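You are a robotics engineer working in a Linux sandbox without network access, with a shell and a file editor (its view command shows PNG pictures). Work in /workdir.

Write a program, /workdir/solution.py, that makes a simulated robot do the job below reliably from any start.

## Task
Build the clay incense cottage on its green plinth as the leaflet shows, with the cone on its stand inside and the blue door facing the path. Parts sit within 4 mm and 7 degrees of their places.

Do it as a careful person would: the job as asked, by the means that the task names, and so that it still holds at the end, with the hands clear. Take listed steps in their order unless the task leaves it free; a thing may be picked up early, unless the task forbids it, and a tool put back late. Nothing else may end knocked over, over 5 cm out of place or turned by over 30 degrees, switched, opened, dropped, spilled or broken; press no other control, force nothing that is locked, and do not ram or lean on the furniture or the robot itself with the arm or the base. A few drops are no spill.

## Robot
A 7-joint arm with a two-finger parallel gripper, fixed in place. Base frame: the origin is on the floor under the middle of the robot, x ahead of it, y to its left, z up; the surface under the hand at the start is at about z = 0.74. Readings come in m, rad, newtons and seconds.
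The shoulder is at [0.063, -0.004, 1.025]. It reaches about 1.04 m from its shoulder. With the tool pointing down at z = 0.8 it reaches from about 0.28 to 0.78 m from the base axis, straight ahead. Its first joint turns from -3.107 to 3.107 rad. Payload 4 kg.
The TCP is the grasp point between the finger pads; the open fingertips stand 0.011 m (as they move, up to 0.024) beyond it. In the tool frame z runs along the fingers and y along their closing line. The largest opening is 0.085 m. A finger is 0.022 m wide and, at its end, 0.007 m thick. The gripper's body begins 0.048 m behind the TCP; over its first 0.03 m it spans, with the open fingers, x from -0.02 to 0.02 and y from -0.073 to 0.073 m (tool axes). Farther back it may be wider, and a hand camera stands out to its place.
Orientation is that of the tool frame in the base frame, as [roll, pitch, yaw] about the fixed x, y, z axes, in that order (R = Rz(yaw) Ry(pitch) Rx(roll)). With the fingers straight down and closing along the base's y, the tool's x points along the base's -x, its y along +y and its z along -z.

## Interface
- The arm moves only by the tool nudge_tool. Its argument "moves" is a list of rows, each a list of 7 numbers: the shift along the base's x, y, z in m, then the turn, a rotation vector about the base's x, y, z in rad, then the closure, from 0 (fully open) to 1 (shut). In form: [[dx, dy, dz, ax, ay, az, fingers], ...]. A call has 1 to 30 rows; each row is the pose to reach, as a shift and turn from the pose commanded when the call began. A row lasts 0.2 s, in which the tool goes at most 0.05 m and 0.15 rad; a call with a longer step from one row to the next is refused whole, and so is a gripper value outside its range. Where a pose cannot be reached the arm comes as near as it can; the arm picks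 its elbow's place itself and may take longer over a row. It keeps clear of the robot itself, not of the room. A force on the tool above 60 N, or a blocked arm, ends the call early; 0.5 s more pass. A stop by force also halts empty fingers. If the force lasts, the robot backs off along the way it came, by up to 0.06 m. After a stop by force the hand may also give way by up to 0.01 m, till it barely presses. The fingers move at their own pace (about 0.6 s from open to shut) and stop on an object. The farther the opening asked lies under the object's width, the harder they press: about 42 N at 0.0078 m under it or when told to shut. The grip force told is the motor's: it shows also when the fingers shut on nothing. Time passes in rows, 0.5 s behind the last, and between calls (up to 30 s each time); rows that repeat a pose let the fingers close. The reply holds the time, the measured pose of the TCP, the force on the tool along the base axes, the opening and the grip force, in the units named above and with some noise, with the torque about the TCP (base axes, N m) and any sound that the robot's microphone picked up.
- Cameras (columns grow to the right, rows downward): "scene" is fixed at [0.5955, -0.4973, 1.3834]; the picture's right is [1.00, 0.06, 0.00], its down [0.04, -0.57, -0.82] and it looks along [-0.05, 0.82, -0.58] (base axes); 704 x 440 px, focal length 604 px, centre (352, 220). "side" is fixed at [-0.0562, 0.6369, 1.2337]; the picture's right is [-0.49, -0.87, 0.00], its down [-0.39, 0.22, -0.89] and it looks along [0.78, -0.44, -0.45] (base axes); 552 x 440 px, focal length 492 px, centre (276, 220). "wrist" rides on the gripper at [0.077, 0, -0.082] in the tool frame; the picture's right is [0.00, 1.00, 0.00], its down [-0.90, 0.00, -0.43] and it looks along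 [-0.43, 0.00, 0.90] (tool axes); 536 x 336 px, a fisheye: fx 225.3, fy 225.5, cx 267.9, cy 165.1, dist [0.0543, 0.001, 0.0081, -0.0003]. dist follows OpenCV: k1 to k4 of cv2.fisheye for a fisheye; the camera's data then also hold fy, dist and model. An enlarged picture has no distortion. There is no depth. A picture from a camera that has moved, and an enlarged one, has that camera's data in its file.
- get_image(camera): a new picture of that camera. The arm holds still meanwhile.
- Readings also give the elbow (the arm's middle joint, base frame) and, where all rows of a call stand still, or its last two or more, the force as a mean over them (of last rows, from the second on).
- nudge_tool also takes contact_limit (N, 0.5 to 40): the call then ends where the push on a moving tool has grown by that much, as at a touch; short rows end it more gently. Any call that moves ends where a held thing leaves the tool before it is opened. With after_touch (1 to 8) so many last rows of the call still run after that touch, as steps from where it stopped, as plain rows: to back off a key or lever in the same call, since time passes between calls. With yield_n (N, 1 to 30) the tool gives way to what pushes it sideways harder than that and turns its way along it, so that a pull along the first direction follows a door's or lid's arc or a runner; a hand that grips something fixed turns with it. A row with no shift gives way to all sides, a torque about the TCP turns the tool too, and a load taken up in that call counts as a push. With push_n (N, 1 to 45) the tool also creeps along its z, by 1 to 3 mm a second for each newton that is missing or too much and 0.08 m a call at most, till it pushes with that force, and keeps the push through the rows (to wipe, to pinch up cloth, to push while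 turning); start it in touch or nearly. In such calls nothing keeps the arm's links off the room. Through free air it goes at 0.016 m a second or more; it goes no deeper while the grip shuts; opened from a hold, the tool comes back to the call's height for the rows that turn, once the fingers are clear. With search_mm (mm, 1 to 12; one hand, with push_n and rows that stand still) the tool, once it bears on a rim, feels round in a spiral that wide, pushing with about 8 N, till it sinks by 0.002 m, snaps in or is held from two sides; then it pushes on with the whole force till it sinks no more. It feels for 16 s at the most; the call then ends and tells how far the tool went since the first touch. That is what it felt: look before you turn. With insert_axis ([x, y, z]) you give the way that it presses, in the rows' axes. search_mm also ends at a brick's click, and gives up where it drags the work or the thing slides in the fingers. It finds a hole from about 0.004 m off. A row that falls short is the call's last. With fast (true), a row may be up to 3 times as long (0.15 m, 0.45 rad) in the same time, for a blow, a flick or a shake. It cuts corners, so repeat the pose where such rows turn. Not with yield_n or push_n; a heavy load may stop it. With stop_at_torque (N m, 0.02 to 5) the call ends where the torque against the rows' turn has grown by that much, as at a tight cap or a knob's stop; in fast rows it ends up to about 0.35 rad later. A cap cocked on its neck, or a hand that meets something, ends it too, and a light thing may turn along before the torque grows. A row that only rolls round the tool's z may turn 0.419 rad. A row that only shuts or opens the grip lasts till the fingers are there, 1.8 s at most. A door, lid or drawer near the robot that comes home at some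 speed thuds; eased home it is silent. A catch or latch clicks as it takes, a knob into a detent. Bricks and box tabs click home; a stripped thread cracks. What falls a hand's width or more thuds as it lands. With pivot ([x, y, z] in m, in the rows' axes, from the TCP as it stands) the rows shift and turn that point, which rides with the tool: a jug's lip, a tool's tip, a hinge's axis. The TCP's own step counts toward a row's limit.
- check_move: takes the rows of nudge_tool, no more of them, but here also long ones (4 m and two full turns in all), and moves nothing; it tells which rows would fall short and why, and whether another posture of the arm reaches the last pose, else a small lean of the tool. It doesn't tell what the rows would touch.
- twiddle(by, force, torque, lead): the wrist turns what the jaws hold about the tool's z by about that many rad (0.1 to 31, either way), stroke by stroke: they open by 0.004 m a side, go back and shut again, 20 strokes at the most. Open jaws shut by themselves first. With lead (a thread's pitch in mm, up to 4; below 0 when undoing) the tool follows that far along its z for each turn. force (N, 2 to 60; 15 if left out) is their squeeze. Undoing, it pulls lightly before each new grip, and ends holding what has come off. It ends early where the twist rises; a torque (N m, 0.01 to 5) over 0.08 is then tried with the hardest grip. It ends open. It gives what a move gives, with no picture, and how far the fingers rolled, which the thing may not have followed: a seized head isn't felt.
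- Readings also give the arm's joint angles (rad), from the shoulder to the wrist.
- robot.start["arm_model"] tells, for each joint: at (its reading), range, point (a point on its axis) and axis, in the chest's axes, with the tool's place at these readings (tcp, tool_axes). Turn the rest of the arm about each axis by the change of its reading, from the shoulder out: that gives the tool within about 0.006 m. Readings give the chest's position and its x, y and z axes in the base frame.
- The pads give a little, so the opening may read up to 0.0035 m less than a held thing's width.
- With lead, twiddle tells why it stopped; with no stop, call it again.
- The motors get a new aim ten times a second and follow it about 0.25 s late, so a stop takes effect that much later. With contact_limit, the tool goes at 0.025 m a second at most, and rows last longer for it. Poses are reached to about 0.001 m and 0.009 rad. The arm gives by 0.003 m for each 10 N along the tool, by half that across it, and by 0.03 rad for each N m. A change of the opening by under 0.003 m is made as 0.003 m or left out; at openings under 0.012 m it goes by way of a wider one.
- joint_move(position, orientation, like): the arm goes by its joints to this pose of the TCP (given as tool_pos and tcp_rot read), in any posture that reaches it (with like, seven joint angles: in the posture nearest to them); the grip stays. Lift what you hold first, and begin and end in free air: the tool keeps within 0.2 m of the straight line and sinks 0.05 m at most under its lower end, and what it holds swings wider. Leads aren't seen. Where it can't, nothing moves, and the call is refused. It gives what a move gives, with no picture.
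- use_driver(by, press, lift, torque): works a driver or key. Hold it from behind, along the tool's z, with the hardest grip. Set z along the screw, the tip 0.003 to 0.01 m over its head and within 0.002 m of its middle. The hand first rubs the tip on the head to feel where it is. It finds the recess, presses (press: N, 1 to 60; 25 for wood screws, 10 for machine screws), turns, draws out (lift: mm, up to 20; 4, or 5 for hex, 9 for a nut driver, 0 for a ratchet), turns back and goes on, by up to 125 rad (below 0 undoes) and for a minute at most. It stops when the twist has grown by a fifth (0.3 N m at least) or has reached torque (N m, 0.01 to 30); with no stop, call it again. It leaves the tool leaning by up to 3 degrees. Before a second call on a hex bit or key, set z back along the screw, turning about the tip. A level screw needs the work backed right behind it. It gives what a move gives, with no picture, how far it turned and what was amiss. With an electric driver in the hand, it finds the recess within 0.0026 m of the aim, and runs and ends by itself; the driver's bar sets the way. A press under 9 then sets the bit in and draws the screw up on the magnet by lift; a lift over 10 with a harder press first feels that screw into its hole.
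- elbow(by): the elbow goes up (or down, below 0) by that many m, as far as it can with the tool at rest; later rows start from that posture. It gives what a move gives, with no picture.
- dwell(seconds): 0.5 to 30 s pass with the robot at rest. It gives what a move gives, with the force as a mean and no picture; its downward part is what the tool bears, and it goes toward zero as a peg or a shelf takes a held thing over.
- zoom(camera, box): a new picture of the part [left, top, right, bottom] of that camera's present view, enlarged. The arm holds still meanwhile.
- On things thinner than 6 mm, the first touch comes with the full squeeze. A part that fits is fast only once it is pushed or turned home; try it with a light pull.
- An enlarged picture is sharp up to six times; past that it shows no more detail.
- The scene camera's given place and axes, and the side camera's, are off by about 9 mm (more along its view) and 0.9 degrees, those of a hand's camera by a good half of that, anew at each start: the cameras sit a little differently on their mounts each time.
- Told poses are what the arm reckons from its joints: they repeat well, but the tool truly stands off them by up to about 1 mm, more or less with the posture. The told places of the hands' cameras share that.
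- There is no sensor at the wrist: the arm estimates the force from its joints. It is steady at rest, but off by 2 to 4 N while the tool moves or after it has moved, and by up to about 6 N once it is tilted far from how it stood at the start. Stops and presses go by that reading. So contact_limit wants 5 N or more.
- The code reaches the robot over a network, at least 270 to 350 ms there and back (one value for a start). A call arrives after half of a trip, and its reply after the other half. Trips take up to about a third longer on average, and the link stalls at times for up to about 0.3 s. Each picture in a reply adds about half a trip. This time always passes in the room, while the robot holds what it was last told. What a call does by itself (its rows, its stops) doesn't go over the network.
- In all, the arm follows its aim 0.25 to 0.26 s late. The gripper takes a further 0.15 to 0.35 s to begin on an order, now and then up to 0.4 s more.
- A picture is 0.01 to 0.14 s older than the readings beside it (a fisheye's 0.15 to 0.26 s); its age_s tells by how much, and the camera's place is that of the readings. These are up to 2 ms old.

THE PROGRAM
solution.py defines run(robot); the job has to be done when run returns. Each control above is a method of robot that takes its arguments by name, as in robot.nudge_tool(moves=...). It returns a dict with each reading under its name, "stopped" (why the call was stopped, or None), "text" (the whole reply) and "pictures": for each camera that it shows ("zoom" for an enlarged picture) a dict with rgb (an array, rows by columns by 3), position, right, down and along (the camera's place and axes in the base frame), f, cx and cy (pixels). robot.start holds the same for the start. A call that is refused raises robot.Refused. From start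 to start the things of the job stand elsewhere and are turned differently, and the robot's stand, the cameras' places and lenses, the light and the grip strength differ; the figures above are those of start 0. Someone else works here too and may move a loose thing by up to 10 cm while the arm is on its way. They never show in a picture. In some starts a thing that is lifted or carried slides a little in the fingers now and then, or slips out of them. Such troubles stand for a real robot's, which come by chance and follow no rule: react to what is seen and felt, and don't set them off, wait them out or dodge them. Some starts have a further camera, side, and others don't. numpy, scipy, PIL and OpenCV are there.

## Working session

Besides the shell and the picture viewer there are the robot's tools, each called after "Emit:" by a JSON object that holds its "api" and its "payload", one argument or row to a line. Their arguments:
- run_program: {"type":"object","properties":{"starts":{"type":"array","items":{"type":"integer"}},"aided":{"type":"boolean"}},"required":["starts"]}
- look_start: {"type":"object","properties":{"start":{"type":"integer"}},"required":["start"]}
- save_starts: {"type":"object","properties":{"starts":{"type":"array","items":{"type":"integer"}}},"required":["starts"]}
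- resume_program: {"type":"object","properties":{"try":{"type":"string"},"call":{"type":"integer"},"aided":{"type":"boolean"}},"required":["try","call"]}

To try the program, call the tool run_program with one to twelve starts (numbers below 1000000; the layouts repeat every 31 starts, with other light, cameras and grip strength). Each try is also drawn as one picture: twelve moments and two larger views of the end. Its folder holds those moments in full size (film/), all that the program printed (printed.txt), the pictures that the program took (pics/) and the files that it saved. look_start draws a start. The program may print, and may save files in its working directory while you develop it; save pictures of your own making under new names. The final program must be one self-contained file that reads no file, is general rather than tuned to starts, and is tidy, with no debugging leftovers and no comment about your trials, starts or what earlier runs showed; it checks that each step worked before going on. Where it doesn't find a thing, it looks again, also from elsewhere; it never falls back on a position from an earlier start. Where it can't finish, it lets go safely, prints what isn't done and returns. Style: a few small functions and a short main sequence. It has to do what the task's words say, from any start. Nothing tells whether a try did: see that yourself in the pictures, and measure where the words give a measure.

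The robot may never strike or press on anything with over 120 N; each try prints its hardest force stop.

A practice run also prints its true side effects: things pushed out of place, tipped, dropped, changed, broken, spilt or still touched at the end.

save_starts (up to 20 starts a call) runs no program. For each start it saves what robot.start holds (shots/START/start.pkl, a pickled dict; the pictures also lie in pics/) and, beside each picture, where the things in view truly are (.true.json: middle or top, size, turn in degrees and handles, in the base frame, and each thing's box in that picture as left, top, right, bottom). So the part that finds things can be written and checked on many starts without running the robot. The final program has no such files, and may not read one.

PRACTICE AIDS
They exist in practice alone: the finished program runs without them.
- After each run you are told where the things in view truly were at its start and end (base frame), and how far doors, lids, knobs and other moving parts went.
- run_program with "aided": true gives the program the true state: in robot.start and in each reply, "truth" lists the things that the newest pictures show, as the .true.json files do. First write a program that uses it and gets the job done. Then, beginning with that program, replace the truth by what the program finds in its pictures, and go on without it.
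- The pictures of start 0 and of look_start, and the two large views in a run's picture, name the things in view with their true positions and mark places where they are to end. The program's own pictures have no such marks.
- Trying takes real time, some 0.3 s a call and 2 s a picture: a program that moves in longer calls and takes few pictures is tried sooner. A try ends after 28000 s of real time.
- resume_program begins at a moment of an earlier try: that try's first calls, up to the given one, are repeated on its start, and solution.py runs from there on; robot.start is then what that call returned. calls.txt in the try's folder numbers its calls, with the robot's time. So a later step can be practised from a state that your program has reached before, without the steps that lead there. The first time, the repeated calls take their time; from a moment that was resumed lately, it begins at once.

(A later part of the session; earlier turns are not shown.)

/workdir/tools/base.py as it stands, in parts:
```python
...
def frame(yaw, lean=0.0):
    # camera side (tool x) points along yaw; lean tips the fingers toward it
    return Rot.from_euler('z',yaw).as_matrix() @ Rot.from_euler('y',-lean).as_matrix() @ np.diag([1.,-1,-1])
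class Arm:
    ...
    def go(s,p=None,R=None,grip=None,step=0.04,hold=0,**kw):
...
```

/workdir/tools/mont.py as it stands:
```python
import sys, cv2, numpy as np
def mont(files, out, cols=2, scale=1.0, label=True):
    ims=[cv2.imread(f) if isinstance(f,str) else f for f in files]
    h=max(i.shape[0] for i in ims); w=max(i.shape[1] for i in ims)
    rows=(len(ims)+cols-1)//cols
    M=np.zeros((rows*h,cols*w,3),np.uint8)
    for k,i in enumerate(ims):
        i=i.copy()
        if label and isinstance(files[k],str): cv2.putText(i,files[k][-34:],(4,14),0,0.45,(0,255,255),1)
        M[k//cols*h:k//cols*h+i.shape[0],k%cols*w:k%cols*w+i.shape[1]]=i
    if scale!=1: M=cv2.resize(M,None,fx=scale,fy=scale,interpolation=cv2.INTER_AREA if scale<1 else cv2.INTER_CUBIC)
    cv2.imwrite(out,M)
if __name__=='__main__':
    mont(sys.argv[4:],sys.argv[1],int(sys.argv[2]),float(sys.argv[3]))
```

View /workdir/tmp/a.png

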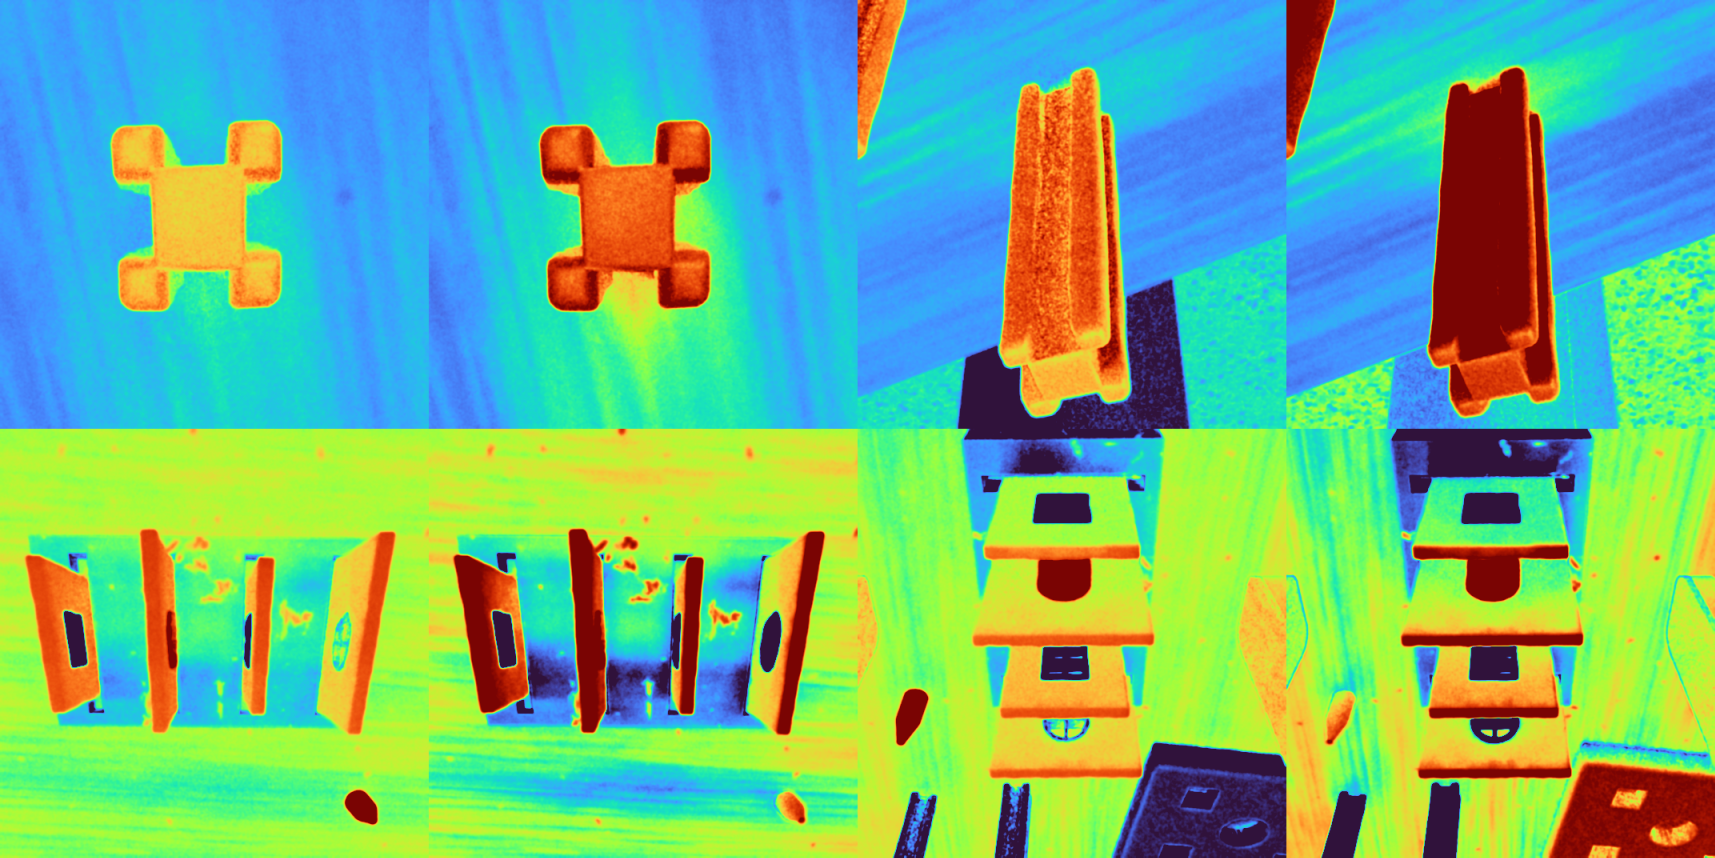

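```bash
cd /workdir; mkdir -p src; cat > src/a_geom.py <<'E'
"""Builds the clay incense cottage on its plinth, guided by the wrist camera."""
from dataclasses import dataclass, field

import cv2
import numpy as np
from scipy.ndimage import gaussian_filter1d, map_coordinates
from scipy.optimize import least_squares
from scipy.spatial.transform import Rotation

MM = 0.001
UP = np.array([0.0, 0.0, 1.0])


# ---------------------------------------------------------------- geometry

def pose(shift=(0, 0, 0), turn=(0, 0, 0)):
    """4 x 4 pose from a shift and a rotation vector."""
    out = np.eye(4)
    out[:3, :3] = Rotation.from_rotvec(turn).as_matrix()
    out[:3, 3] = shift
    return out


def upright(x, y, z, yaw=0.0):
    return pose((x, y, z), (0, 0, yaw))


def apply(frame, points):
    return np.asarray(points) @ frame[:3, :3].T + frame[:3, 3]


def turn_of(frame):
    return Rotation.from_matrix(frame[:3, :3]).as_rotvec()


def wrap(angle, period=2 * np.pi):
    return (angle + period / 2) % period - period / 2


def disc(radius, z, x=0.0, y=0.0):
    """Rim points of a level disc; sizes in mm."""
    a = np.linspace(0, 2 * np.pi, 32, endpoint=False)
    return np.c_[x + radius * np.cos(a), y + radius * np.sin(a), np.full(32, z)] * MM


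def plate(half_x, half_y, z, x=0.0, y=0.0, corner=0.0):
    """Rim points of a level rectangle with cut corners; sizes in mm."""
    cuts = {(corner, 0.0), (0.0, corner), (0.3 * corner, 0.3 * corner)}
    return np.array([(x + i * (half_x - u), y + j * (half_y - v), z)
                     for i in (-1, 1) for j in (-1, 1) for u, v in sorted(cuts)]) * MM


def solid(*sections):
    return np.vstack(sections)
E
cat > src/b_shapes.py <<'E'


# ---------------------------------------------------------------- the kit
# A shape is a list of (colour, convex piece); origins lie in the middle of the foot.

SOCKETS = [(x, y) for x in (-42, 42) for y in (-34, 34)]
RAILS = [solid(*(plate(h, h, z, x, y, 1.5) for h, z in ((2, 0), (3.1, 1.5), (3.1, 78.5), (2, 80))))
         for x in (-6.9, 6.9) for y in (-6.9, 6.9)]
PLINTH = ([("hole", plate(10.7, 10.7, 0, x, y)) for x, y in SOCKETS] + [("hole", disc(17, 0))])
SHAPES = {
    "stand": [("blue", solid(disc(14.5, 0), disc(16, 2), disc(16, 22.5), disc(14, 25)))],
    "cone": [("purple", solid(disc(8, 0), disc(7.4, 18), disc(2.3, 31)))],
    "post": [("brown", p) for p in RAILS + [solid(plate(5.5, 5.5, 0), plate(5.5, 5.5, 80))]],
    "chimney": [("orange", solid(disc(8, 0), disc(8, 24))),
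                ("orange", solid(disc(10.1, 24), disc(10.1, 29.3), disc(9.4, 30)))],
    "roof": [("red", solid(plate(61, 53, 0), plate(61, 53, 10), plate(13.5, 13.5, 55))),
             ("red", solid(plate(13.5, 13.5, 50), plate(13.5, 13.5, 78)))],
    "long": [("white", plate(36, 3, 65.5))],
    "short": [("white", plate(28, 3, 65.5))],
}
E
cat > src/c_see.py <<'E'


# ---------------------------------------------------------------- seeing

def colour_score(colour, red, blue, light):
    """How well pixels match a colour: above 0 they do, near 1 fully."""
    if colour == "hole":
        return -3 * light
    if colour == "green":
        return np.minimum(-red - 0.22, 0.2 - blue) * 4
    if colour == "blue":
        return np.minimum(-red - 0.22, blue - 0.33) * 5
    if colour == "purple":
        return np.minimum(red - 0.1, blue - 0.3) * 4
    if colour == "brown":
        return np.minimum.reduce([red - 0.13 + 0.1 * np.minimum(-0.25 - light, 0), 0.5 - red, 0.1 - blue]) * 9
    if colour == "orange":
        return np.minimum(red - 0.3, -blue - 0.3 * red - 0.08) * 5
    if colour == "red":
        return np.minimum.reduce([red - 0.4, blue + 0.4 * red - 0.03, 0.3 - blue]) * 5
    if colour == "white":
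        return (blue - 0.5 * abs(red + 0.1) + 0.25 * light - 0.14) * 12


class View:
    """A picture without distortion, with the pose of the camera that took it."""

    def __init__(self, picture, mount, wood):
        axes = np.c_[picture["right"], picture["down"], picture["along"]]
        self.told = pose(picture["position"], Rotation.from_matrix(axes).as_rotvec())
        self.camera = self.told @ mount
        self.f, self.centre = picture["f"], np.array([picture["cx"], picture["cy"]]) - 0.5
        self.rgb = picture["rgb"]
        self.size = np.array(picture["rgb"].shape[1::-1])
        log = np.log(cv2.GaussianBlur(picture["rgb"].astype(np.float32), (0, 0), 1.0) + 8)
        self.tones = np.dstack([log[..., 0] - log[..., 1], log[..., 2] - log[..., 1], log.mean(2)]) - wood
        self.scores = {}

    def score(self, colour):
        if colour not in self.scores:
            score = colour_score(colour, *np.moveaxis(self.tones, 2, 0))
            self.scores[colour] = score if colour == "hole" else np.clip(score, -1, 1)
        return self.scores[colour]

    def project(self, points):
        local = (points - self.camera[:3, 3]) @ self.camera[:3, :3]
        return local[..., :2] / np.maximum(local[..., 2:], 0.01) * self.f + self.centre

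    def on_level(self, pixels, z):
        """Where the rays through these pixels meet the level z."""
        rays = np.c_[(pixels - self.centre) / self.f, np.ones(len(pixels))] @ self.camera[:3, :3].T
        return self.camera[:3, 3] + rays * (z - self.camera[2, 3]) / np.minimum(rays[:, 2:], -0.01)

    def scale(self, points):
        """Pixels to the metre at these points."""
        return self.f / np.maximum((points - self.camera[:3, 3]) @ self.camera[:3, 2], 0.01)


def outline(view, shape, place):
    """Points along a shape's outline in a view: colour, own coordinates, outward normals."""
    hulls = []
    for _, piece in shape:
        pixels = view.project(apply(place, piece))
        order = cv2.convexHull(pixels.astype(np.float32), returnPoints=False)[:, 0]
        side = np.roll(pixels[order], -1, 0) - pixels[order]
        length = np.maximum(np.linalg.norm(side, axis=1), 1e-6)
        hulls.append((piece[order], pixels[order], np.c_[side[:, 1], -side[:, 0]] / length[:, None], length))
    for (colour, _), (corners, _, normals, length) in zip(shape, hulls):
        ends = np.cumsum(length)
        along = np.arange(3, ends[-1], max(6, ends[-1] / 200))
        i = np.searchsorted(ends, along)
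        points = corners[(i + 1) % len(ends)] + (corners[i] - corners[(i + 1) % len(ends)]) * (
            (ends[i] - along) / length[i])[:, None]
        outside = view.project(apply(place, points)) + 2 * normals[i]
        keep = ((outside > 4) & (outside < view.size - 5)).all(1)
        for (other, _), (_, pixels, sides, _) in zip(shape, hulls):
            if other == colour:
                keep &= ((outside[:, None] - pixels) * sides).sum(2).max(1) > 0
        yield colour, points[keep], normals[i][keep]


def find_edges(view, shape, place, reach):
    """The picture's edges within reach of a shape's outline, and the share that has one."""
    found, total = [(np.zeros((0, 3)), np.zeros((0, 2)), np.zeros((0, 2)))], 1
    for colour, points, normals in outline(view, shape, place):
        if not len(points):
            continue
        world = apply(place, points)
        span = reach * view.scale(world).mean()
        steps = np.arange(-span - 3, span + 3, 0.5)
        lines = view.project(world)[:, None] + normals[:, None] * steps[:, None]
        profile = map_coordinates(view.score(colour), (lines[..., 1], lines[..., 0]), order=1, mode="nearest")
        drop = -10 * gaussian_filter1d(profile, 2, axis=1, order=1, mode="nearest")
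        best = (drop * (1 - 0.3 * (steps / steps[0]) ** 2)).argmax(1)
        rows = np.arange(len(best))
        good = (drop[rows, best] > 0.4) & (abs(steps[best]) <= span + 0.5)
        found.append((points[good], lines[rows, best][good], normals[good]))
        total += len(points)
    points, pixels, normals = (np.vstack(column) for column in zip(*found))
    return points, pixels, normals, len(points) / total


def misfit(view, place, edges):
    """How far, in m, the edges lie from the outline."""
    world = apply(place, edges[0])
    return ((view.project(world) - edges[1]) * edges[2]).sum(1) / view.scale(world)


FLAT = np.array([20 * MM, 20 * MM, 0, 0, 0, 0.3])


def fit(view, shape, place, freedom=FLAT, reaches=(5, 3, 1.5, 0.8)):
    """Moves a shape, in its own axes, onto its edges. Gives the pose and the share of the outline met."""
    step = np.zeros(6)

    def moved(x):
        return place @ pose(x[:3] * freedom[:3], x[3:] * freedom[3:])

    for reach in reaches:
        edges = find_edges(view, shape, moved(step), reach * MM)
        step = least_squares(lambda x: np.r_[misfit(view, moved(x), edges) / (0.2 * reach * MM), 0.5 * x],
                             step, loss="cauchy", max_nfev=15).x
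    return moved(step), find_edges(view, shape, moved(step), 0.5 * MM)[3]
E
cat > tools/t1.py <<'E'
import pickle,sys,time
sys.path.insert(0,'tools')
from mont import mont
exec(''.join(open('src/'+f).read() for f in ('a_geom.py','b_shapes.py','c_see.py')))
np.set_printoptions(precision=4,suppress=True,linewidth=200)
def draw(v,shape,place,im=None):
    im=v.rgb[...,::-1].copy() if im is None else im
    for c,p,n in outline(v,shape,place):
        for u in v.project(apply(place,p)): cv2.circle(im,tuple(np.round(u).astype(int).tolist()),1,(0,255,255),-1)
    return im
if __name__=='__main__':
    D=pickle.load(open('runs/005_start0/data.pkl','rb')); c,x,g=pickle.load(open('tmp/cal0.pkl','rb'))
    mount=pose(c[:3],c[3:6]); T=D['truth']
    def get(n,i=0): return [t for t in T if n in t['name']][i]
    ims=[]
    for s in D['shots']:
        v=View(s['pic'],mount,np.array([.14,-.24,4.9])); tag=s['tag']; t0=time.time()
        if tag=='plinth': jobs=[(PLINTH,upright(*x)@upright(.002,-.002,0,.03))]
        elif tag=='walls': jobs=[(SHAPES['long' if t['size'][0]>.06 else 'short'],upright(*t['centre'][:2],.7433,np.radians(t['yaw']))) for t in T if 'wall' in t['name']]
        else:
            t=get(tag,3 if tag=='post' else 0); jobs=[(SHAPES[tag],upright(*t['centre'][:2],.7383,np.radians(t['yaw'])))]
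        im=None
        for sh,p0 in jobs:
            p,q=fit(v,sh,p0); im=draw(v,sh,p,im)
            print(tag,p[:3,3],np.degrees(turn_of(p)[2]).round(1),round(q,2),round(time.time()-t0,2))
        if tag!='plinth' or len(ims)<1: ims.append(im)
    mont(ims,'tmp/a.png',5,.7)
E
python3 tools/t1.py
```

```text
plinth [0.662  0.3182 0.7563] 38.6 0.98 0.03
plinth [0.662  0.3181 0.7563] 38.7 0.97 0.03
plinth [0.6619 0.3184 0.7563] 38.6 0.97 0.03
plinth [0.6618 0.3182 0.7563] 38.6 0.97 0.03
plinth [0.6618 0.3186 0.7563] 38.7 0.96 0.03
plinth [0.6618 0.3184 0.7563] 38.6 0.98 0.03
plinth [0.6619 0.3184 0.7563] 38.7 0.98 0.03
plinth [0.6619 0.3182 0.7563] 38.7 0.97 0.03
plinth [0.6615 0.3181 0.7563] 38.7 0.99 0.03
post [0.4995 0.1545 0.7383] -55.3 0.98 0.04
post [0.499  0.1546 0.7383] -55.2 0.97 0.04
post [0.4979 0.154  0.7383] -56.1 0.97 0.04
post [0.4996 0.1531 0.7383] -52.8 0.96 0.04
cone [0.425  0.2351 0.7383] -91.4 0.99 0.04
cone [0.4236 0.2341 0.7383] -42.0 0.99 0.03
cone [0.4233 0.2375 0.7383] -113.6 0.99 0.03
walls [0.372  0.4147 0.7433] 48.0 0.79 0.02
walls [0.4027 0.3858 0.7433] 48.1 0.85 0.03
walls [0.434  0.3582 0.7433] 47.9 0.96 0.05
walls [0.464  0.33   0.7433] 48.0 0.0 0.05
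walls [0.3693 0.4154 0.7433] 48.5 0.54 0.02
walls [0.4006 0.387  0.7433] 48.1 0.55 0.03
walls [0.4321 0.3585 0.7433] 47.9 0.85 0.05
walls [0.4638 0.3304 0.7433] 48.0 0.66 0.06
walls [0.3709 0.4143 0.7433] 47.9 0.97 0.02
walls [0.4023 0.3859 0.7433] 48.3 0.92 0.03
walls [0.4334 0.3579 0.7433] 48.2 0.99 0.05
walls [0.4645 0.3297 0.7433] 48.0 0.99 0.06
walls [0.3721 0.4142 0.7433] 47.9 0.5 0.02
walls [0.4037 0.3858 0.7433] 48.4 0.96 0.04
walls [0.4348 0.358  0.7433] 48.0 0.98 0.05
walls [0.4662 0.3304 0.7433] 48.1 0.96 0.07
chimney [0.5126 0.4333 0.7383] -65.2 0.99 0.03
chimney [0.5141 0.4328 0.7383] -71.3 0.99 0.04
stand [0.5826 0.4806 0.7383] -54.8 0.99 0.02
roof [0.8017 0.1601 0.7383] -64.1 0.5 0.03
roof [0.8014 0.1626 0.7383] -64.0 0.5 0.03
roof [0.8014 0.1635 0.7383] -64.2 0.51 0.03
```

View /workdir/tmp/a.png

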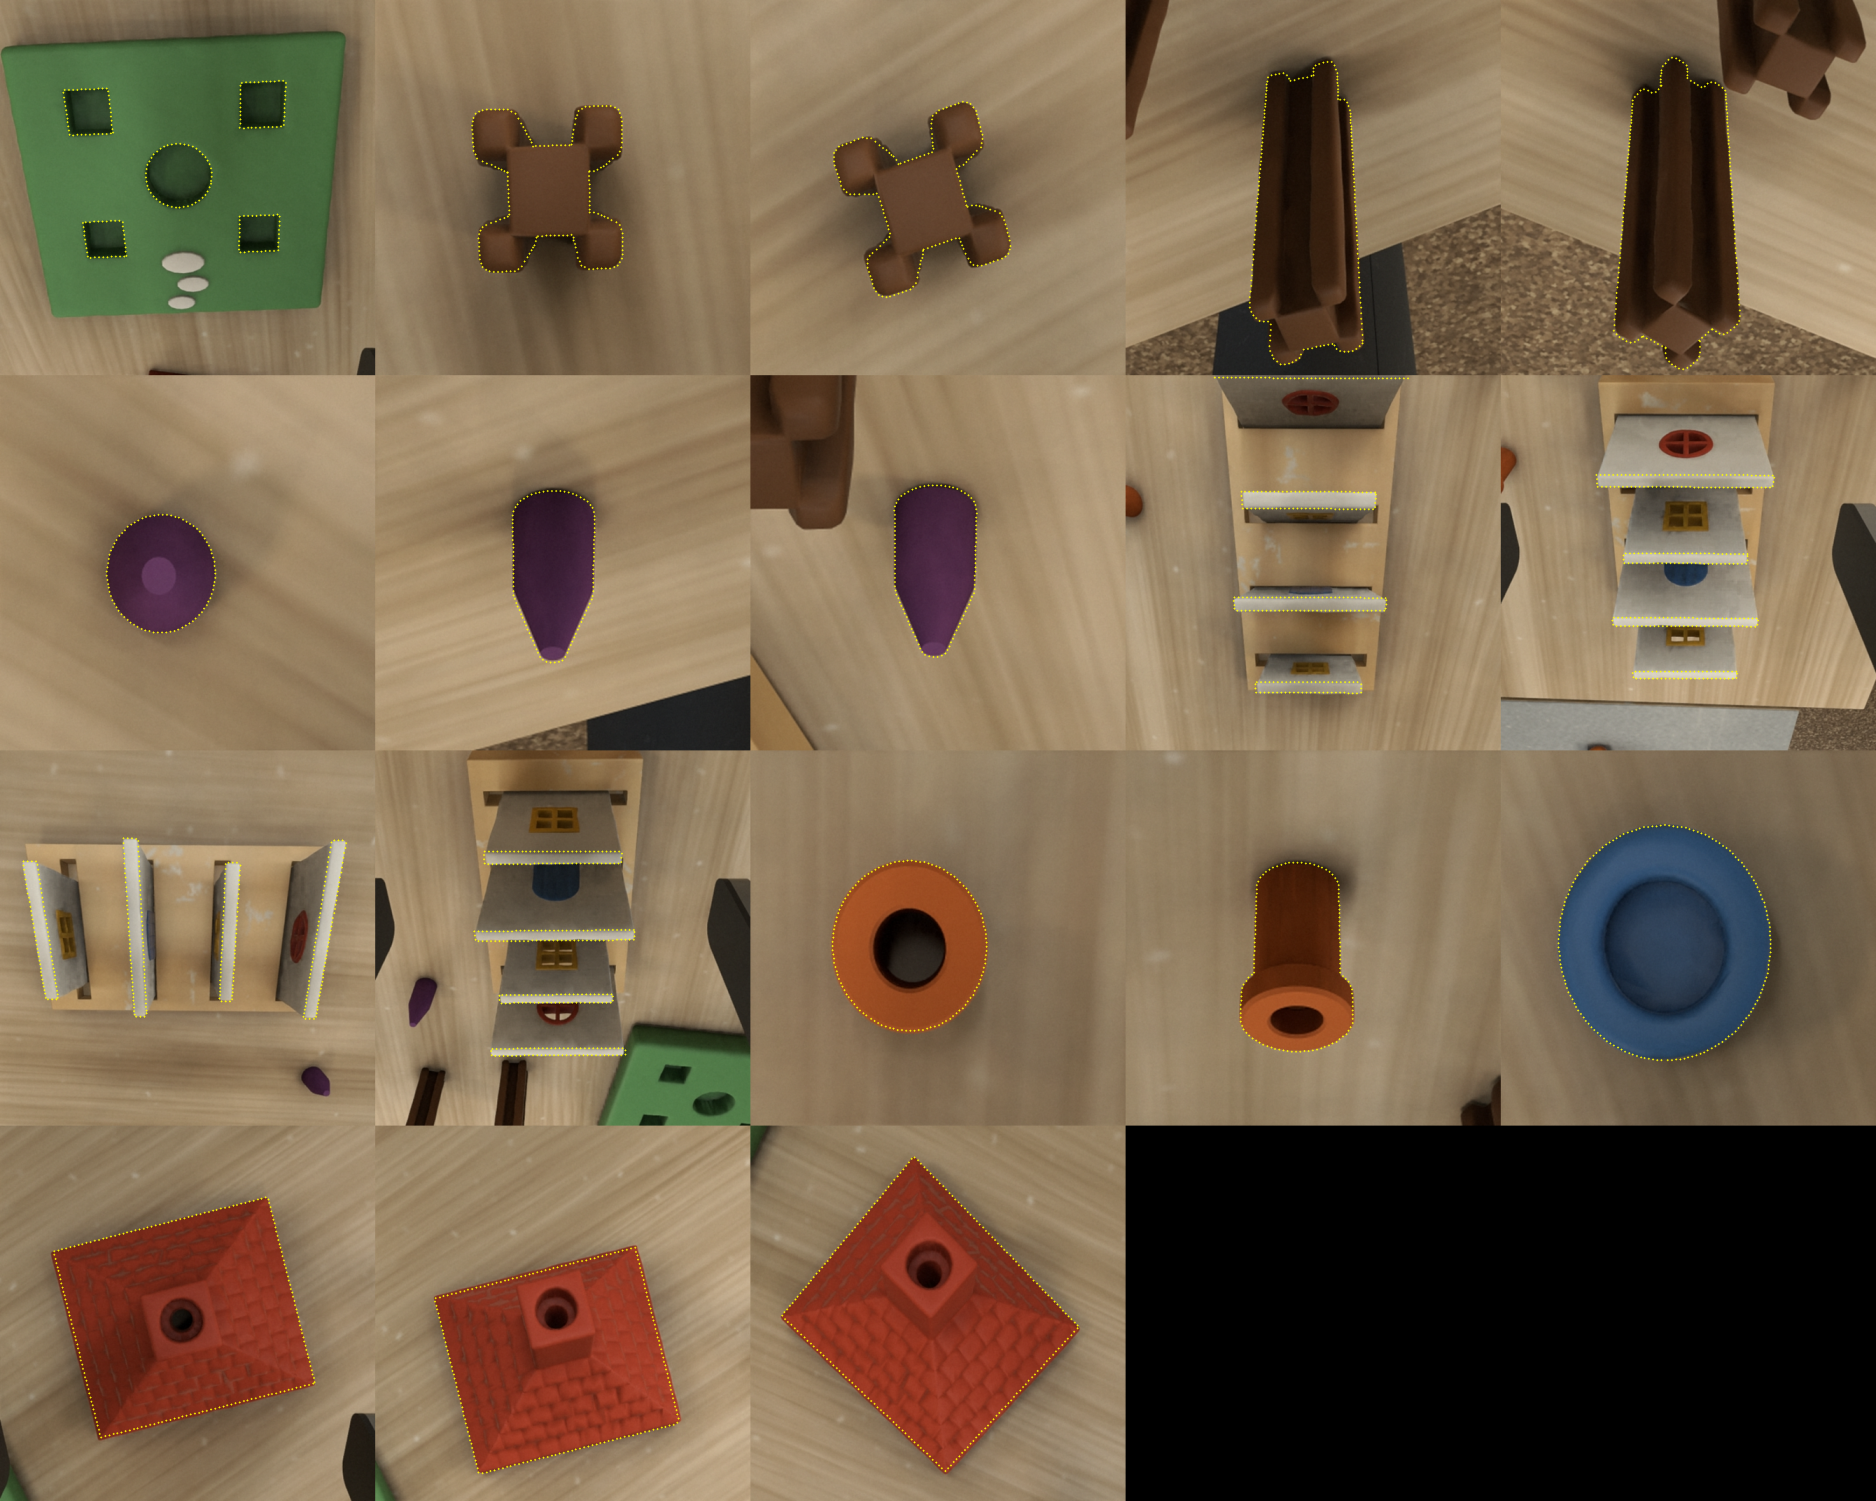

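```bash
cd /workdir; cat > tools/t2.py <<'E'
from t1 import *
D=pickle.load(open('runs/005_start0/data.pkl','rb')); c,x,g=pickle.load(open('tmp/cal0.pkl','rb'))
mount=pose(c[:3],c[3:6]); T=D['truth']
def get(n,i=0): return [t for t in T if n in t['name']][i]
def views(tag): return [View(s['pic'],mount,np.array([.14,-.24,4.9])) for s in D['shots'] if s['tag']==tag]
def mfit(V,mk,p0,g0,reaches=(4,2,1,1,1)):
    """multi view, shape parameters g"""
    x=np.r_[np.zeros(4),g0]
    for r in reaches:
        P=lambda x:p0@upright(x[0]*MM,x[1]*MM,x[2]*MM,x[3]*.01)
        E=[find_edges(v,mk(x[4:]),P(x),r*MM) for v in V]
        # attach edge points to the shape by re-sampling nearest outline
        def res(y):
            out=[]
            for v,e in zip(V,E):
                ds=[]
                for _,piece in mk(y[4:]):
                    px=v.project(apply(P(y),piece)); h=px[cv2.convexHull(px.astype(np.float32),returnPoints=False)[:,0]]
                    sd=np.roll(h,-1,0)-h; n=np.c_[sd[:,1],-sd[:,0]]/np.linalg.norm(sd,axis=1)[:,None]
                    ds.append(((e[1][:,None]-h)*n).sum(2).max(1))
                out.append(np.min(ds,0)/v.scale(apply(P(y),e[0]))/MM)
            return np.r_[np.concatenate(out),(y[4:]-g0)*.02,y[3]*.01]
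        s=least_squares(res,x,loss='soft_l1',f_scale=.2); x=s.x
    print(P(x)[:3,3],np.degrees(turn_of(P(x))[2]).round(2),x[4:].round(2),np.median(abs(s.fun)).round(3))
if __name__=='__main__':
    def P(t,z=.74): return upright(*t['centre'][:2],z,np.radians(t['yaw']))
    mfit(views('post'),lambda g:[("brown", solid(*(plate(h, h, z, x, y, g[3]) for h, z in ((g[2]-1, 0), (g[2], 1.5), (g[2], g[0]-1.5), (g[2]-1, g[0]))))) for x in (-g[1], g[1]) for y in (-g[1], g[1])]+[('brown',solid(plate(g[4],g[4],0),plate(g[4],g[4],g[0])))],P(get('post',3)),np.array([80,6.9,3.1,1.5,5.5]))
    mfit(views('cone'),lambda g:[('purple',solid(disc(g[0], 0), disc(g[1], g[2]), disc(g[3], g[4])))],P(get('cone')),np.array([8,7.4,18,2.3,31]))
    mfit(views('chimney'),lambda g:[("orange", solid(disc(g[0], 0), disc(g[0], 24))),("orange", solid(disc(g[1], g[2]), disc(g[1], g[3]-.7), disc(g[1]-.7, g[3])))],P(get('chimney')),np.array([8,10.1,24,30]))
    mfit(views('roof'),lambda g:[("red", solid(plate(g[0],g[1], 0), plate(g[0],g[1], 10)))],P(get('roof')),np.array([61,53.]))
    mfit(views('roof'),lambda g:[("hole", disc(g[0],78))],P(get('roof')),np.array([8.8]))
    mfit(views('plinth'),lambda g:[("green", solid(plate(g[0],g[1], -3,0,g[2],3), plate(g[0]-2,g[1]-2, 0,0,g[2],2), plate(g[0],g[1], -14,0,g[2],3)))],upright(*x),np.array([80,75,-10.]))
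    for n,i in(('square',1),('door',0)):
        t=get(n,i); mfit(views('walls'),lambda g:[("white", plate(g[0],g[1], 66))],P(t,.745),np.array([t['size'][0]*500,3.]))
E
cd /workdir; PYTHONPATH=tools python3 tools/t2.py
```

```text
Traceback (most recent call last):
  File "/workdir/tools/t2.py", line 1, in <module>
    from t1 import *
  File "/workdir/tools/t1.py", line 3, in <module>
    from mont import mont
  File "/workdir/tools/mont.py", line 1, in <module>
    import sys, cv2, numpy as np
ModuleNotFoundError: No module named 'cv2'
```

```bash
cd /workdir; python3 tools/t2.py
```

```text
[0.4995 0.1545 0.7402] -55.51 [79.2   6.7   3.18  1.55  5.52] 0.197
[0.4251 0.2348 0.7405] -90.88 [ 7.84  7.34 16.36  2.34 29.74] 0.202
[0.513  0.4335 0.7394] -62.23 [ 7.95 10.23 24.62 29.44] 0.235
[0.8007 0.1606 0.7441] -64.08 [60.51 52.41] 0.142
[0.8009 0.1605 0.7398] -91.82 [8.58] 0.25
[ 2.1793 -1.5812  0.7576] 38.62 [  79.42   74.4  2421.28] 0.077
[0.4336 0.3582 0.7436] 47.99 [27.53  2.86] 0.21
[0.4026 0.386  0.7437] 48.06 [35.44  2.9 ] 0.216
```

```bash
cd /workdir; cat tools/base.py > solution.py; cat >> solution.py <<'E'
def run(robot):
    a=Arm(robot)
    a.go([0.5,0.25,1.03],frame(np.pi-1.4))
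    a.go([0.6,0.2,0.92],frame(0.3))
    print('repeat'); a.go(); a.go(hold=2)
    for d in (0.0003,0.0003,0.0005,-0.0005,-0.0003,0.001):
        a.go(a.p+[d,0,0]); 
    for g in (0.25,0.5,0.75,0.9,1):
        a.go(grip=g)
    robot.zoom(camera='wrist',box=[188,150,348,310])
    print('touch table')
    a.go([0.62,0.15,0.79])
    r=a.go([0.62,0.15,0.75],step=0.003,contact_limit=6); print(r['text'])
    r=robot.dwell(seconds=0.5); print(r['text'])
    a.p=a.mp.copy()
    a.go([0.62,0.15,0.86])
    robot.zoom(camera='scene',box=[290,100,480,320])
    robot.zoom(camera='side',box=[200,50,400,270])
    print('touch plinth')
    a.go([0.64,0.32,0.86]); a.go([0.64,0.335,0.80])
    r=a.go([0.64,0.335,0.76],step=0.003,contact_limit=6); print(r['stopped'])
    a.p=a.mp.copy(); a.go([0.64,0.335,0.88])
    print('reach')
    for x in (0.70,0.72,0.728,0.732,0.734):
        h=np.sqrt(x*x-(0.88+0.3095-1.025)**2)
        a.go([0.06+h*np.cos(.45),h*np.sin(.45),0.88],frame(0.45),step=0.02)
    a.go([0.7,0.2,0.9],frame(0.45,0.2),grip=0.45)
    R=frame(np.radians(26),0.25)
    a.go([0.8007,0.1606,0.9],R)
    p=np.array([0.8007,0.1606,0.808])-0.014*R[:,2]
    a.go(p,R,step=0.02); a.go(grip=1)
    robot.zoom(camera='wrist',box=[148,110,388,336])
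    a.go(p+[0,0,0.1],step=0.02); r=robot.dwell(seconds=0.5); print(r['text'])
    robot.zoom(camera='wrist',box=[148,110,388,336])
    a.go([0.55,0.1,1.0],frame(np.radians(-60),0.0))
    a.go([0.55,0.0,1.15],frame(np.radians(-90),1.2))
    a.go([0.55,0.0,1.15],frame(np.radians(-90),1.9))
    robot.get_image(camera='scene')
    robot.zoom(camera='scene',box=[150,0,450,250])
E
```

```text
(no output)
```

Emit:
{"api": "run_program", "payload": {
  "starts": [0],
  "aided": true
}}

```text
start 0: the program ran to its end; ended at 66 s after 44 calls; force stops 0; side effects: co roof is still touched; picture: runs/006_start0/film.png
truly, at the start (base frame, m): cottage plinth middle [0.669, 0.311, 0.75], turned 38.0 degrees; grooved post middle [0.843, 0.018, 0.78], turned -61.0 degrees; grooved post middle [0.538, 0.213, 0.78], turned 139.0 degrees; grooved post middle [0.606, 0.416, 0.78], turned -159.0 degrees; grooved post middle [0.499, 0.155, 0.78], turned -56.0 degrees; square window wall middle [0.371, 0.415, 0.778], turned 48.0 degrees; door wall middle [0.402, 0.387, 0.778], turned 48.0 degrees; square window wall middle [0.433, 0.358, 0.778], turned 48.0 degrees; round window wall middle [0.464, 0.33, 0.778], turned 48.0 degrees; incense stand middle [0.583, 0.481, 0.752], turned -56.0 degrees; incense cone middle [0.426, 0.236, 0.755], turned -88.0 degrees; cottage roof middle [0.802, 0.161, 0.779], turned -64.0 degrees; cottage chimney middle [0.512, 0.434, 0.755], turned -65.0 degrees; slotted drying block middle [0.418, 0.373, 0.749], turned -42.0 degrees
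truly, at the end (base frame, m): cottage plinth middle [0.669, 0.311, 0.75], turned 38.0 degrees; grooved post middle [0.843, 0.018, 0.78], turned -61.0 degrees; grooved post middle [0.538, 0.213, 0.78], turned 139.0 degrees; grooved post middle [0.606, 0.416, 0.78], turned -159.0 degrees; grooved post middle [0.499, 0.155, 0.78], turned -56.0 degrees; square window wall middle [0.371, 0.415, 0.778], turned 48.0 degrees; door wall middle [0.402, 0.387, 0.778], turned 48.0 degrees; square window wall middle [0.433, 0.358, 0.778], turned 48.0 degrees; round window wall middle [0.464, 0.33, 0.778], turned 48.0 degrees; incense stand middle [0.583, 0.481, 0.752], turned -56.0 degrees; incense cone middle [0.426, 0.236, 0.755], turned -88.0 degrees; cottage roof middle [0.551, -0.044, 1.155], turned -180.0 degrees; cottage chimney middle [0.512, 0.434, 0.755], turned -65.0 degrees
.0002  0.0002] [ 0.0005 -0.002   0.004 ] None F [0.7, 0.0, 1.1] open 0.0 q [0.581, 1.08, 0.49, 0.644, -0.429, 1.478, 0.161] t 39.7 [] 0.88
go 2 err [ 0.0006  0.0001 -0.0003] [-0.0004 -0.0002  0.002 ] None F [0.9, -0.3, 0.9] open 0.0 q [0.536, 1.173, 0.483, 0.421, -0.442, 1.592, 0.108] t 41.0 [] 0.56
go 1 err [0.     0.     0.0003] [-0.0014 -0.0007  0.004 ] None F [0.1, -0.1, 1.5] open 0.0 q [0.51, 1.222, 0.478, 0.293, -0.449, 1.655, 0.077] t 42.0 [] 0.63
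go 1 err [ 0.0002  0.     -0.0008] [-0.0004 -0.0002  0.002 ] None F [0.8, 1.2, 0.5] open 0.0 q [0.492, 1.258, 0.476, 0.208, -0.454, 1.698, 0.056] t 43.0 [] 0.42
go 1 err [ 0.0001  0.0005 -0.0005] [ 0.0005 -0.002   0.004 ] None F [0.4, 1.7, 0.0] open 0.0 q [0.478, 1.286, 0.475, 0.134, -0.459, 1.735, 0.038] t 44.0 [] 0.42
go 3 err [ 0.0004  0.0009 -0.0004] [-0.0036 -0.0006 -0.0007] None F [1.3, 0.2, 1.2] open 0.0465 q [0.508, 0.867, 0.492, 1.077, -0.468, 1.098, 0.422] t 46.7 [] 0.98
go 3 err [0.0006 0.0007 0.001 ] [-0.0009 -0.0016 -0.0022] None F [1.2, -0.5, 1.8] open 0.0469 q [0.3, 1.086, 0.454, 0.581, -0.496, 1.292, 0.412] t 48.9 [] 0.93
go 4 err [ 0.     -0.0004  0.0004] [-0.0014 -0.0007 -0.0022] None F [1.8, 0.9, 1.7] open 0.0469 q [0.325, 1.133, 0.454, 0.749, -0.538, 1.1, 0.482] t 51.2 [] 0.79
go 1 err [ 0.     -0.0005  0.0008] [ 0.0001 -0.0011 -0.0019] None F [1.1, 0.8, 0.8] open 0.0281 q [0.323, 1.133, 0.452, 0.747, -0.539, 1.101, 0.482] t 53.1 [] 1.02
go 5 err [-0.0001 -0.0006 -0.0007] [-0.0014 -0.0007 -0.0022] None F [0.4, -0.4, -3.5] open 0.0281 q [0.295, 1.065, 0.459, 0.567, -0.494, 1.33, 0.408] t 55.5 [] 1.4
clock: 56.8
tool_pos: [0.7975, 0.1587, 0.9214]
tcp_rot: [3.14, -0.25, 0.452]
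wrist_force: [1.0, -0.4, -4.3]
mean force: [0.88, -0.46, -4.25]
wrist_torque: [0.17, 0.42, 0.11]
opening: 0.0281
grip_force: 42.1
joint angles: [0.297, 1.063, 0.459, 0.567, -0.494, 1.33, 0.408]
elbow: [0.4149, 0.102, 1.227]
chest position: [0.0, 0.0001, 1.0249]
chest axes: [[1.0, 0.0, -0.0001], [0.0, 1.0, 0.0], [0.0001, 0.0, 1.0]]
go 11 err [ 0.0004  0.     -0.0001] [-0.0001  0.0041 -0.0018] None F [3.6, 1.1, -3.4] open 0.0281 q [0.721, 0.602, 0.92, 1.379, -0.475, 1.395, -0.853] t 60.2 [] 2.17
go 10 err [ 0.0006 -0.0004 -0.0003] [ 0.006  -0.0006 -0.0037] None F [5.0, 0.9, -2.2] open 0.0281 q [1.082, 1.011, 1.426, 1.192, 0.188, 1.518, -1.461] t 63.0 [] 2.09
go 5 err [0.     0.     0.0005] [ 0.0024 -0.0035  0.0038] None F [5.6, -0.5, -0.2] open 0.0281 q [1.138, 1.459, 1.529, 1.408, 0.461, 1.325, -1.686] t 64.8 [] 1.26
```

```bash
cd /workdir; D=$(ls -d runs/* | tail -1); cat $D/printed.txt | cut -c1-200 | grep -v -e '^chest' -e elbow| head -60;  python3 tools/mont.py tmp/a.png 3 0.9 $(ls $D/pics/*.png | tail -n +4)
```

```text
go 10 err [ 0.     -0.0004 -0.0003] [-0.0006  0.0035 -0.0016] None F [0.5, 1.0, 1.1] open 0.0851 q [0.682, 0.494, 0.286, 1.271, -0.138, 1.4, 1.337] t 2.7 [] 0.97
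go 11 err [ 0.0001 -0.0003  0.    ] [-0.0053 -0.0016 -0.003 ] None F [0.4, 1.8, 0.9] open 0.0851 q [0.644, 0.773, 0.585, 1.21, -0.41, 1.274, 0.222] t 5.7 [] 1.0
repeat
go 1 err [-0.0002 -0.0001  0.0004] [-0.0048 -0.0036 -0.    ] None F [0.4, 1.4, 1.0] open 0.0851 q [0.644, 0.771, 0.583, 1.211, -0.408, 1.271, 0.225] t 6.7 [] 0.55
go 1 err [-0.0002 -0.0001  0.0003] [-0.0048 -0.0036 -0.    ] None F [0.2, 1.7, 1.0] open 0.0851 q [0.644, 0.771, 0.583, 1.211, -0.408, 1.271, 0.225] t 8.1 [] 0.47
go 1 err [-0.0005 -0.0001  0.0003] [-0.0048 -0.0036 -0.    ] None F [0.4, 1.6, 1.1] open 0.0851 q [0.644, 0.771, 0.583, 1.211, -0.408, 1.271, 0.225] t 9.1 [] 0.36
go 1 err [0.0002 0.     0.0002] [-0.0048 -0.0036 -0.    ] None F [0.6, 2.1, 0.4] open 0.0851 q [0.642, 0.773, 0.583, 1.206, -0.408, 1.274, 0.223] t 10.1 [] 0.37
go 1 err [-0.0004  0.      0.0001] [-0.0048 -0.0036 -0.    ] None F [0.5, 1.8, 0.3] open 0.0851 q [0.642, 0.773, 0.583, 1.208, -0.408, 1.272, 0.223] t 11.1 [] 0.35
go 1 err [0.0001 0.     0.0001] [-0.0048 -0.0036 -0.    ] None F [0.4, 1.7, 0.4] open 0.0851 q [0.642, 0.773, 0.583, 1.208, -0.408, 1.272, 0.223] t 12.1 [] 0.51
go 1 err [0.0004 0.     0.0001] [-0.0048 -0.0036 -0.    ] None F [0.3, 2.0, 0.5] open 0.0851 q [0.642, 0.773, 0.583, 1.208, -0.408, 1.272, 0.223] t 13.1 [] 0.34
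go 1 err [-0.0006  0.      0.0001] [-0.0048 -0.0036 -0.    ] None F [0.3, 1.9, 0.3] open 0.0851 q [0.642, 0.773, 0.583, 1.208, -0.408, 1.272, 0.223] t 14.0 [] 0.35
go 1 err [-0.0006  0.      0.0001] [-0.0048 -0.0036 -0.    ] None F [0.4, 1.9, 0.4] open 0.064 q [0.642, 0.773, 0.583, 1.208, -0.408, 1.272, 0.223] t 15.4 [] 0.49
go 1 err [-0.0006  0.      0.0001] [-0.0048 -0.0036 -0.    ] None F [0.4, 1.8, 0.5] open 0.0419 q [0.642, 0.773, 0.583, 1.208, -0.408, 1.272, 0.223] t 16.8 [] 0.45
go 1 err [-0.0006  0.      0.0001] [-0.0048 -0.0036 -0.    ] None F [0.3, 2.0, 0.2] open 0.0211 q [0.642, 0.773, 0.583, 1.208, -0.408, 1.272, 0.223] t 18.2 [] 0.65
go 1 err [-0.0006  0.      0.0001] [-0.0048 -0.0036 -0.    ] None F [0.4, 1.9, 0.4] open 0.0083 q [0.642, 0.773, 0.583, 1.208, -0.408, 1.272, 0.223] t 19.6 [] 0.48
go 1 err [-0.0006  0.      0.0001] [-0.0048 -0.0036 -0.    ] None F [0.4, 2.0, 0.3] open 0.0 q [0.642, 0.773, 0.583, 1.208, -0.408, 1.272, 0.223] t 21.0 [] 0.53
touch table
go 4 err [-0.0001  0.0005  0.0003] [-0.0028 -0.003   0.002 ] None F [-0.1, 1.0, 0.6] open 0.0 q [0.538, 0.937, 0.534, 1.337, -0.506, 1.0, 0.391] t 23.1 [] 0.79
go 14 err [-0.0004  0.0001  0.0135] [-0.0034 -0.0011  0.002 ] stopped in row 12: the force on the tool changed by as much as was asked; the commanded pose now lies on the row's line, as far along as t
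clock: 26.2
tool_pos: [0.6196, 0.1501, 0.7635]
tcp_rot: [3.138, 0.0, 0.302]
wrist_force: [0.2, -0.3, 1.1]
wrist_torque: [0.09, 0.48, -0.04]
opening: 0.0
grip_force: 33.8
joint angles: [0.527, 0.976, 0.513, 1.349, -0.518, 0.949, 0.4]
joints allow a turn about the tool's z of: [3.84, -3.665]
stopped in row 12: the force on the tool changed by as much as was asked; the commanded pose now lies on the row's line, as far along as the tool got
clock: 27.5
tool_pos: [0.6198, 0.1502, 0.7635]
tcp_rot: [3.138, -0.002, 0.302]
wrist_force: [0.7, 0.0, 0.3]
mean force: [0.56, -0.08, 0.48]
wrist_torque: [0.06, 0.46, -0.05]
opening: 0.0
grip_force: 33.8
joint angles: [0.527, 0.976, 0.513, 1.349, -0.518, 0.948, 0.4]
go 3 err [0.0004 0.     0.    ] [-0.0042 -0.0055 -0.    ] None F [1.1, -0.3, -0.6] open 0.0 q [0.539, 0.841, 0.548, 1.278, -0.438, 1.138, 0.34] t 28.9 [] 0.64
touch plinth
go 5 err [-0.0005  0.0002 -0.0001] [-0.0034 -0.0011  0.    ] None F [2.2, 0.3, 0.4] open 0.0 q [0.693, 1.045, 0.56, 0.819, -0.485, 1.377, 0.014] t 31.6 [] 0.86
go 2 err [ 0.0001  0.     -0.0002] [ 0.0006  0.0002 -0.    ] None F [1.1, 1.5, 0.1] open 0.0 q [0.702, 1.124, 0.532, 0.84, -0.499, 1.276, 0.003] t 32.8 [] 0.51
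go 14 err [0.     0.     0.0212] [ 0.0006  0.0002 -0.    ] stopped in row 9: the force on the tool changed by as much as was asked; the commanded pose now lies on the row's line, as far along as the t
stopped in row 9: the force on the tool changed by as much as was asked; the commanded pose now lies on the row's line, as far along as the tool got
go 3 err [-0.0001  0.0007 -0.0004] [ 0.0012 -0.0017  0.    ] None F [0.2, 1.3, 1.0] open 0.0 q [0.684, 1.047, 0.527, 0.733, -0.454, 1.44, -0.038] t 37.5 [] 1.12
reach
go 3 err [-0.0002  0.0002  0.0002] [ 0.0005 -0.002   0.004 ] None F [0.7, 0.0, 1.1] open 0.0 q [0.581, 1.08, 0.49, 0.644, -0.429, 1.478, 0.161] t 39.7 [] 0.88
go 2 err [ 0.0006  0.0001 -0.0003] [-0.0004 -0.0002  0.002 ] None F [0.9, -0.3, 0.9] open 0.0 q [0.536, 1.173, 0.483, 0.421, -0.442, 1.592, 0.108] t 41.0 [] 0.56
go 1 err [0.     0.     0.0003] [-0.0014 -0.0007  0.004 ] None F [0.1, -0.1, 1.5] open 0.0 q [0.51, 1.222, 0.478, 0.293, -0.449, 1.655, 0.077] t 42.0 [] 0.63
go 1 err [ 0.0002  0.     -0.0008] [-0.0004 -0.0002  0.002 ] None F [0.8, 1.2, 0.5] open 0.0 q [0.492, 1.258, 0.476, 0.208, -0.454, 1.698, 0.056] t 43.0 [] 0.42
go 1 err [ 0.0001  0.0005 -0.0005] [ 0.0005 -0.002   0.004 ] None F [0.4, 1.7, 0.0] open 0.0 q [0.478, 1.286, 0.475, 0.134, -0.459, 1.735, 0.038] t 44.0 [] 0.42
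go 3 err [ 0.0004  0.0009 -0.0004] [-0.0036 -0.0006 -0.0007] None F [1.3, 0.2, 1.2] open 0.0465 q [0.508, 0.867, 0.492, 1.077, -0.468, 1.098, 0.422] t 46.7 [] 0.98
go 3 err [0.0006 0.0007 0.001 ] [-0.0009 -0.0016 -0.0022] None F [1.2, -0.5, 1.8] open 0.0469 q [0.3, 1.086, 0.454, 0.581, -0.496, 1.292, 0.412] t 48.9 [] 0.93
go 4 err [ 0.     -0.0004  0.0004] [-0.0014 -0.0007 -0.0022] None F [1.8, 0.9, 1.7] open 0.0469 q [0.325, 1.133, 0.454, 0.749, -0.538, 1.1, 0.482] t 51.2 [] 0.79
go 1 err [ 0.     -0.0005  0.0008] [ 0.0001 -0.0011 -0.0019] None F [1.1, 0.8, 0.8] open 0.0281 q [0.323, 1.133, 0.452, 0.747, -0.539, 1.101, 0.482] t 53.1 [] 1.02
go 5 err [-0.0001 -0.0006 -0.0007] [-0.0014 -0.0007 -0.0022] None F [0.4, -0.4, -3.5] open 0.0281 q [0.295, 1.065, 0.459, 0.567, -0.494, 1.33, 0.408] t 55.5 [] 1.4
clock: 56.8
tool_pos: [0.7975, 0.1587, 0.9214]
tcp_rot: [3.14, -0.25, 0.452]
wrist_force: [1.0, -0.4, -4.3]
```

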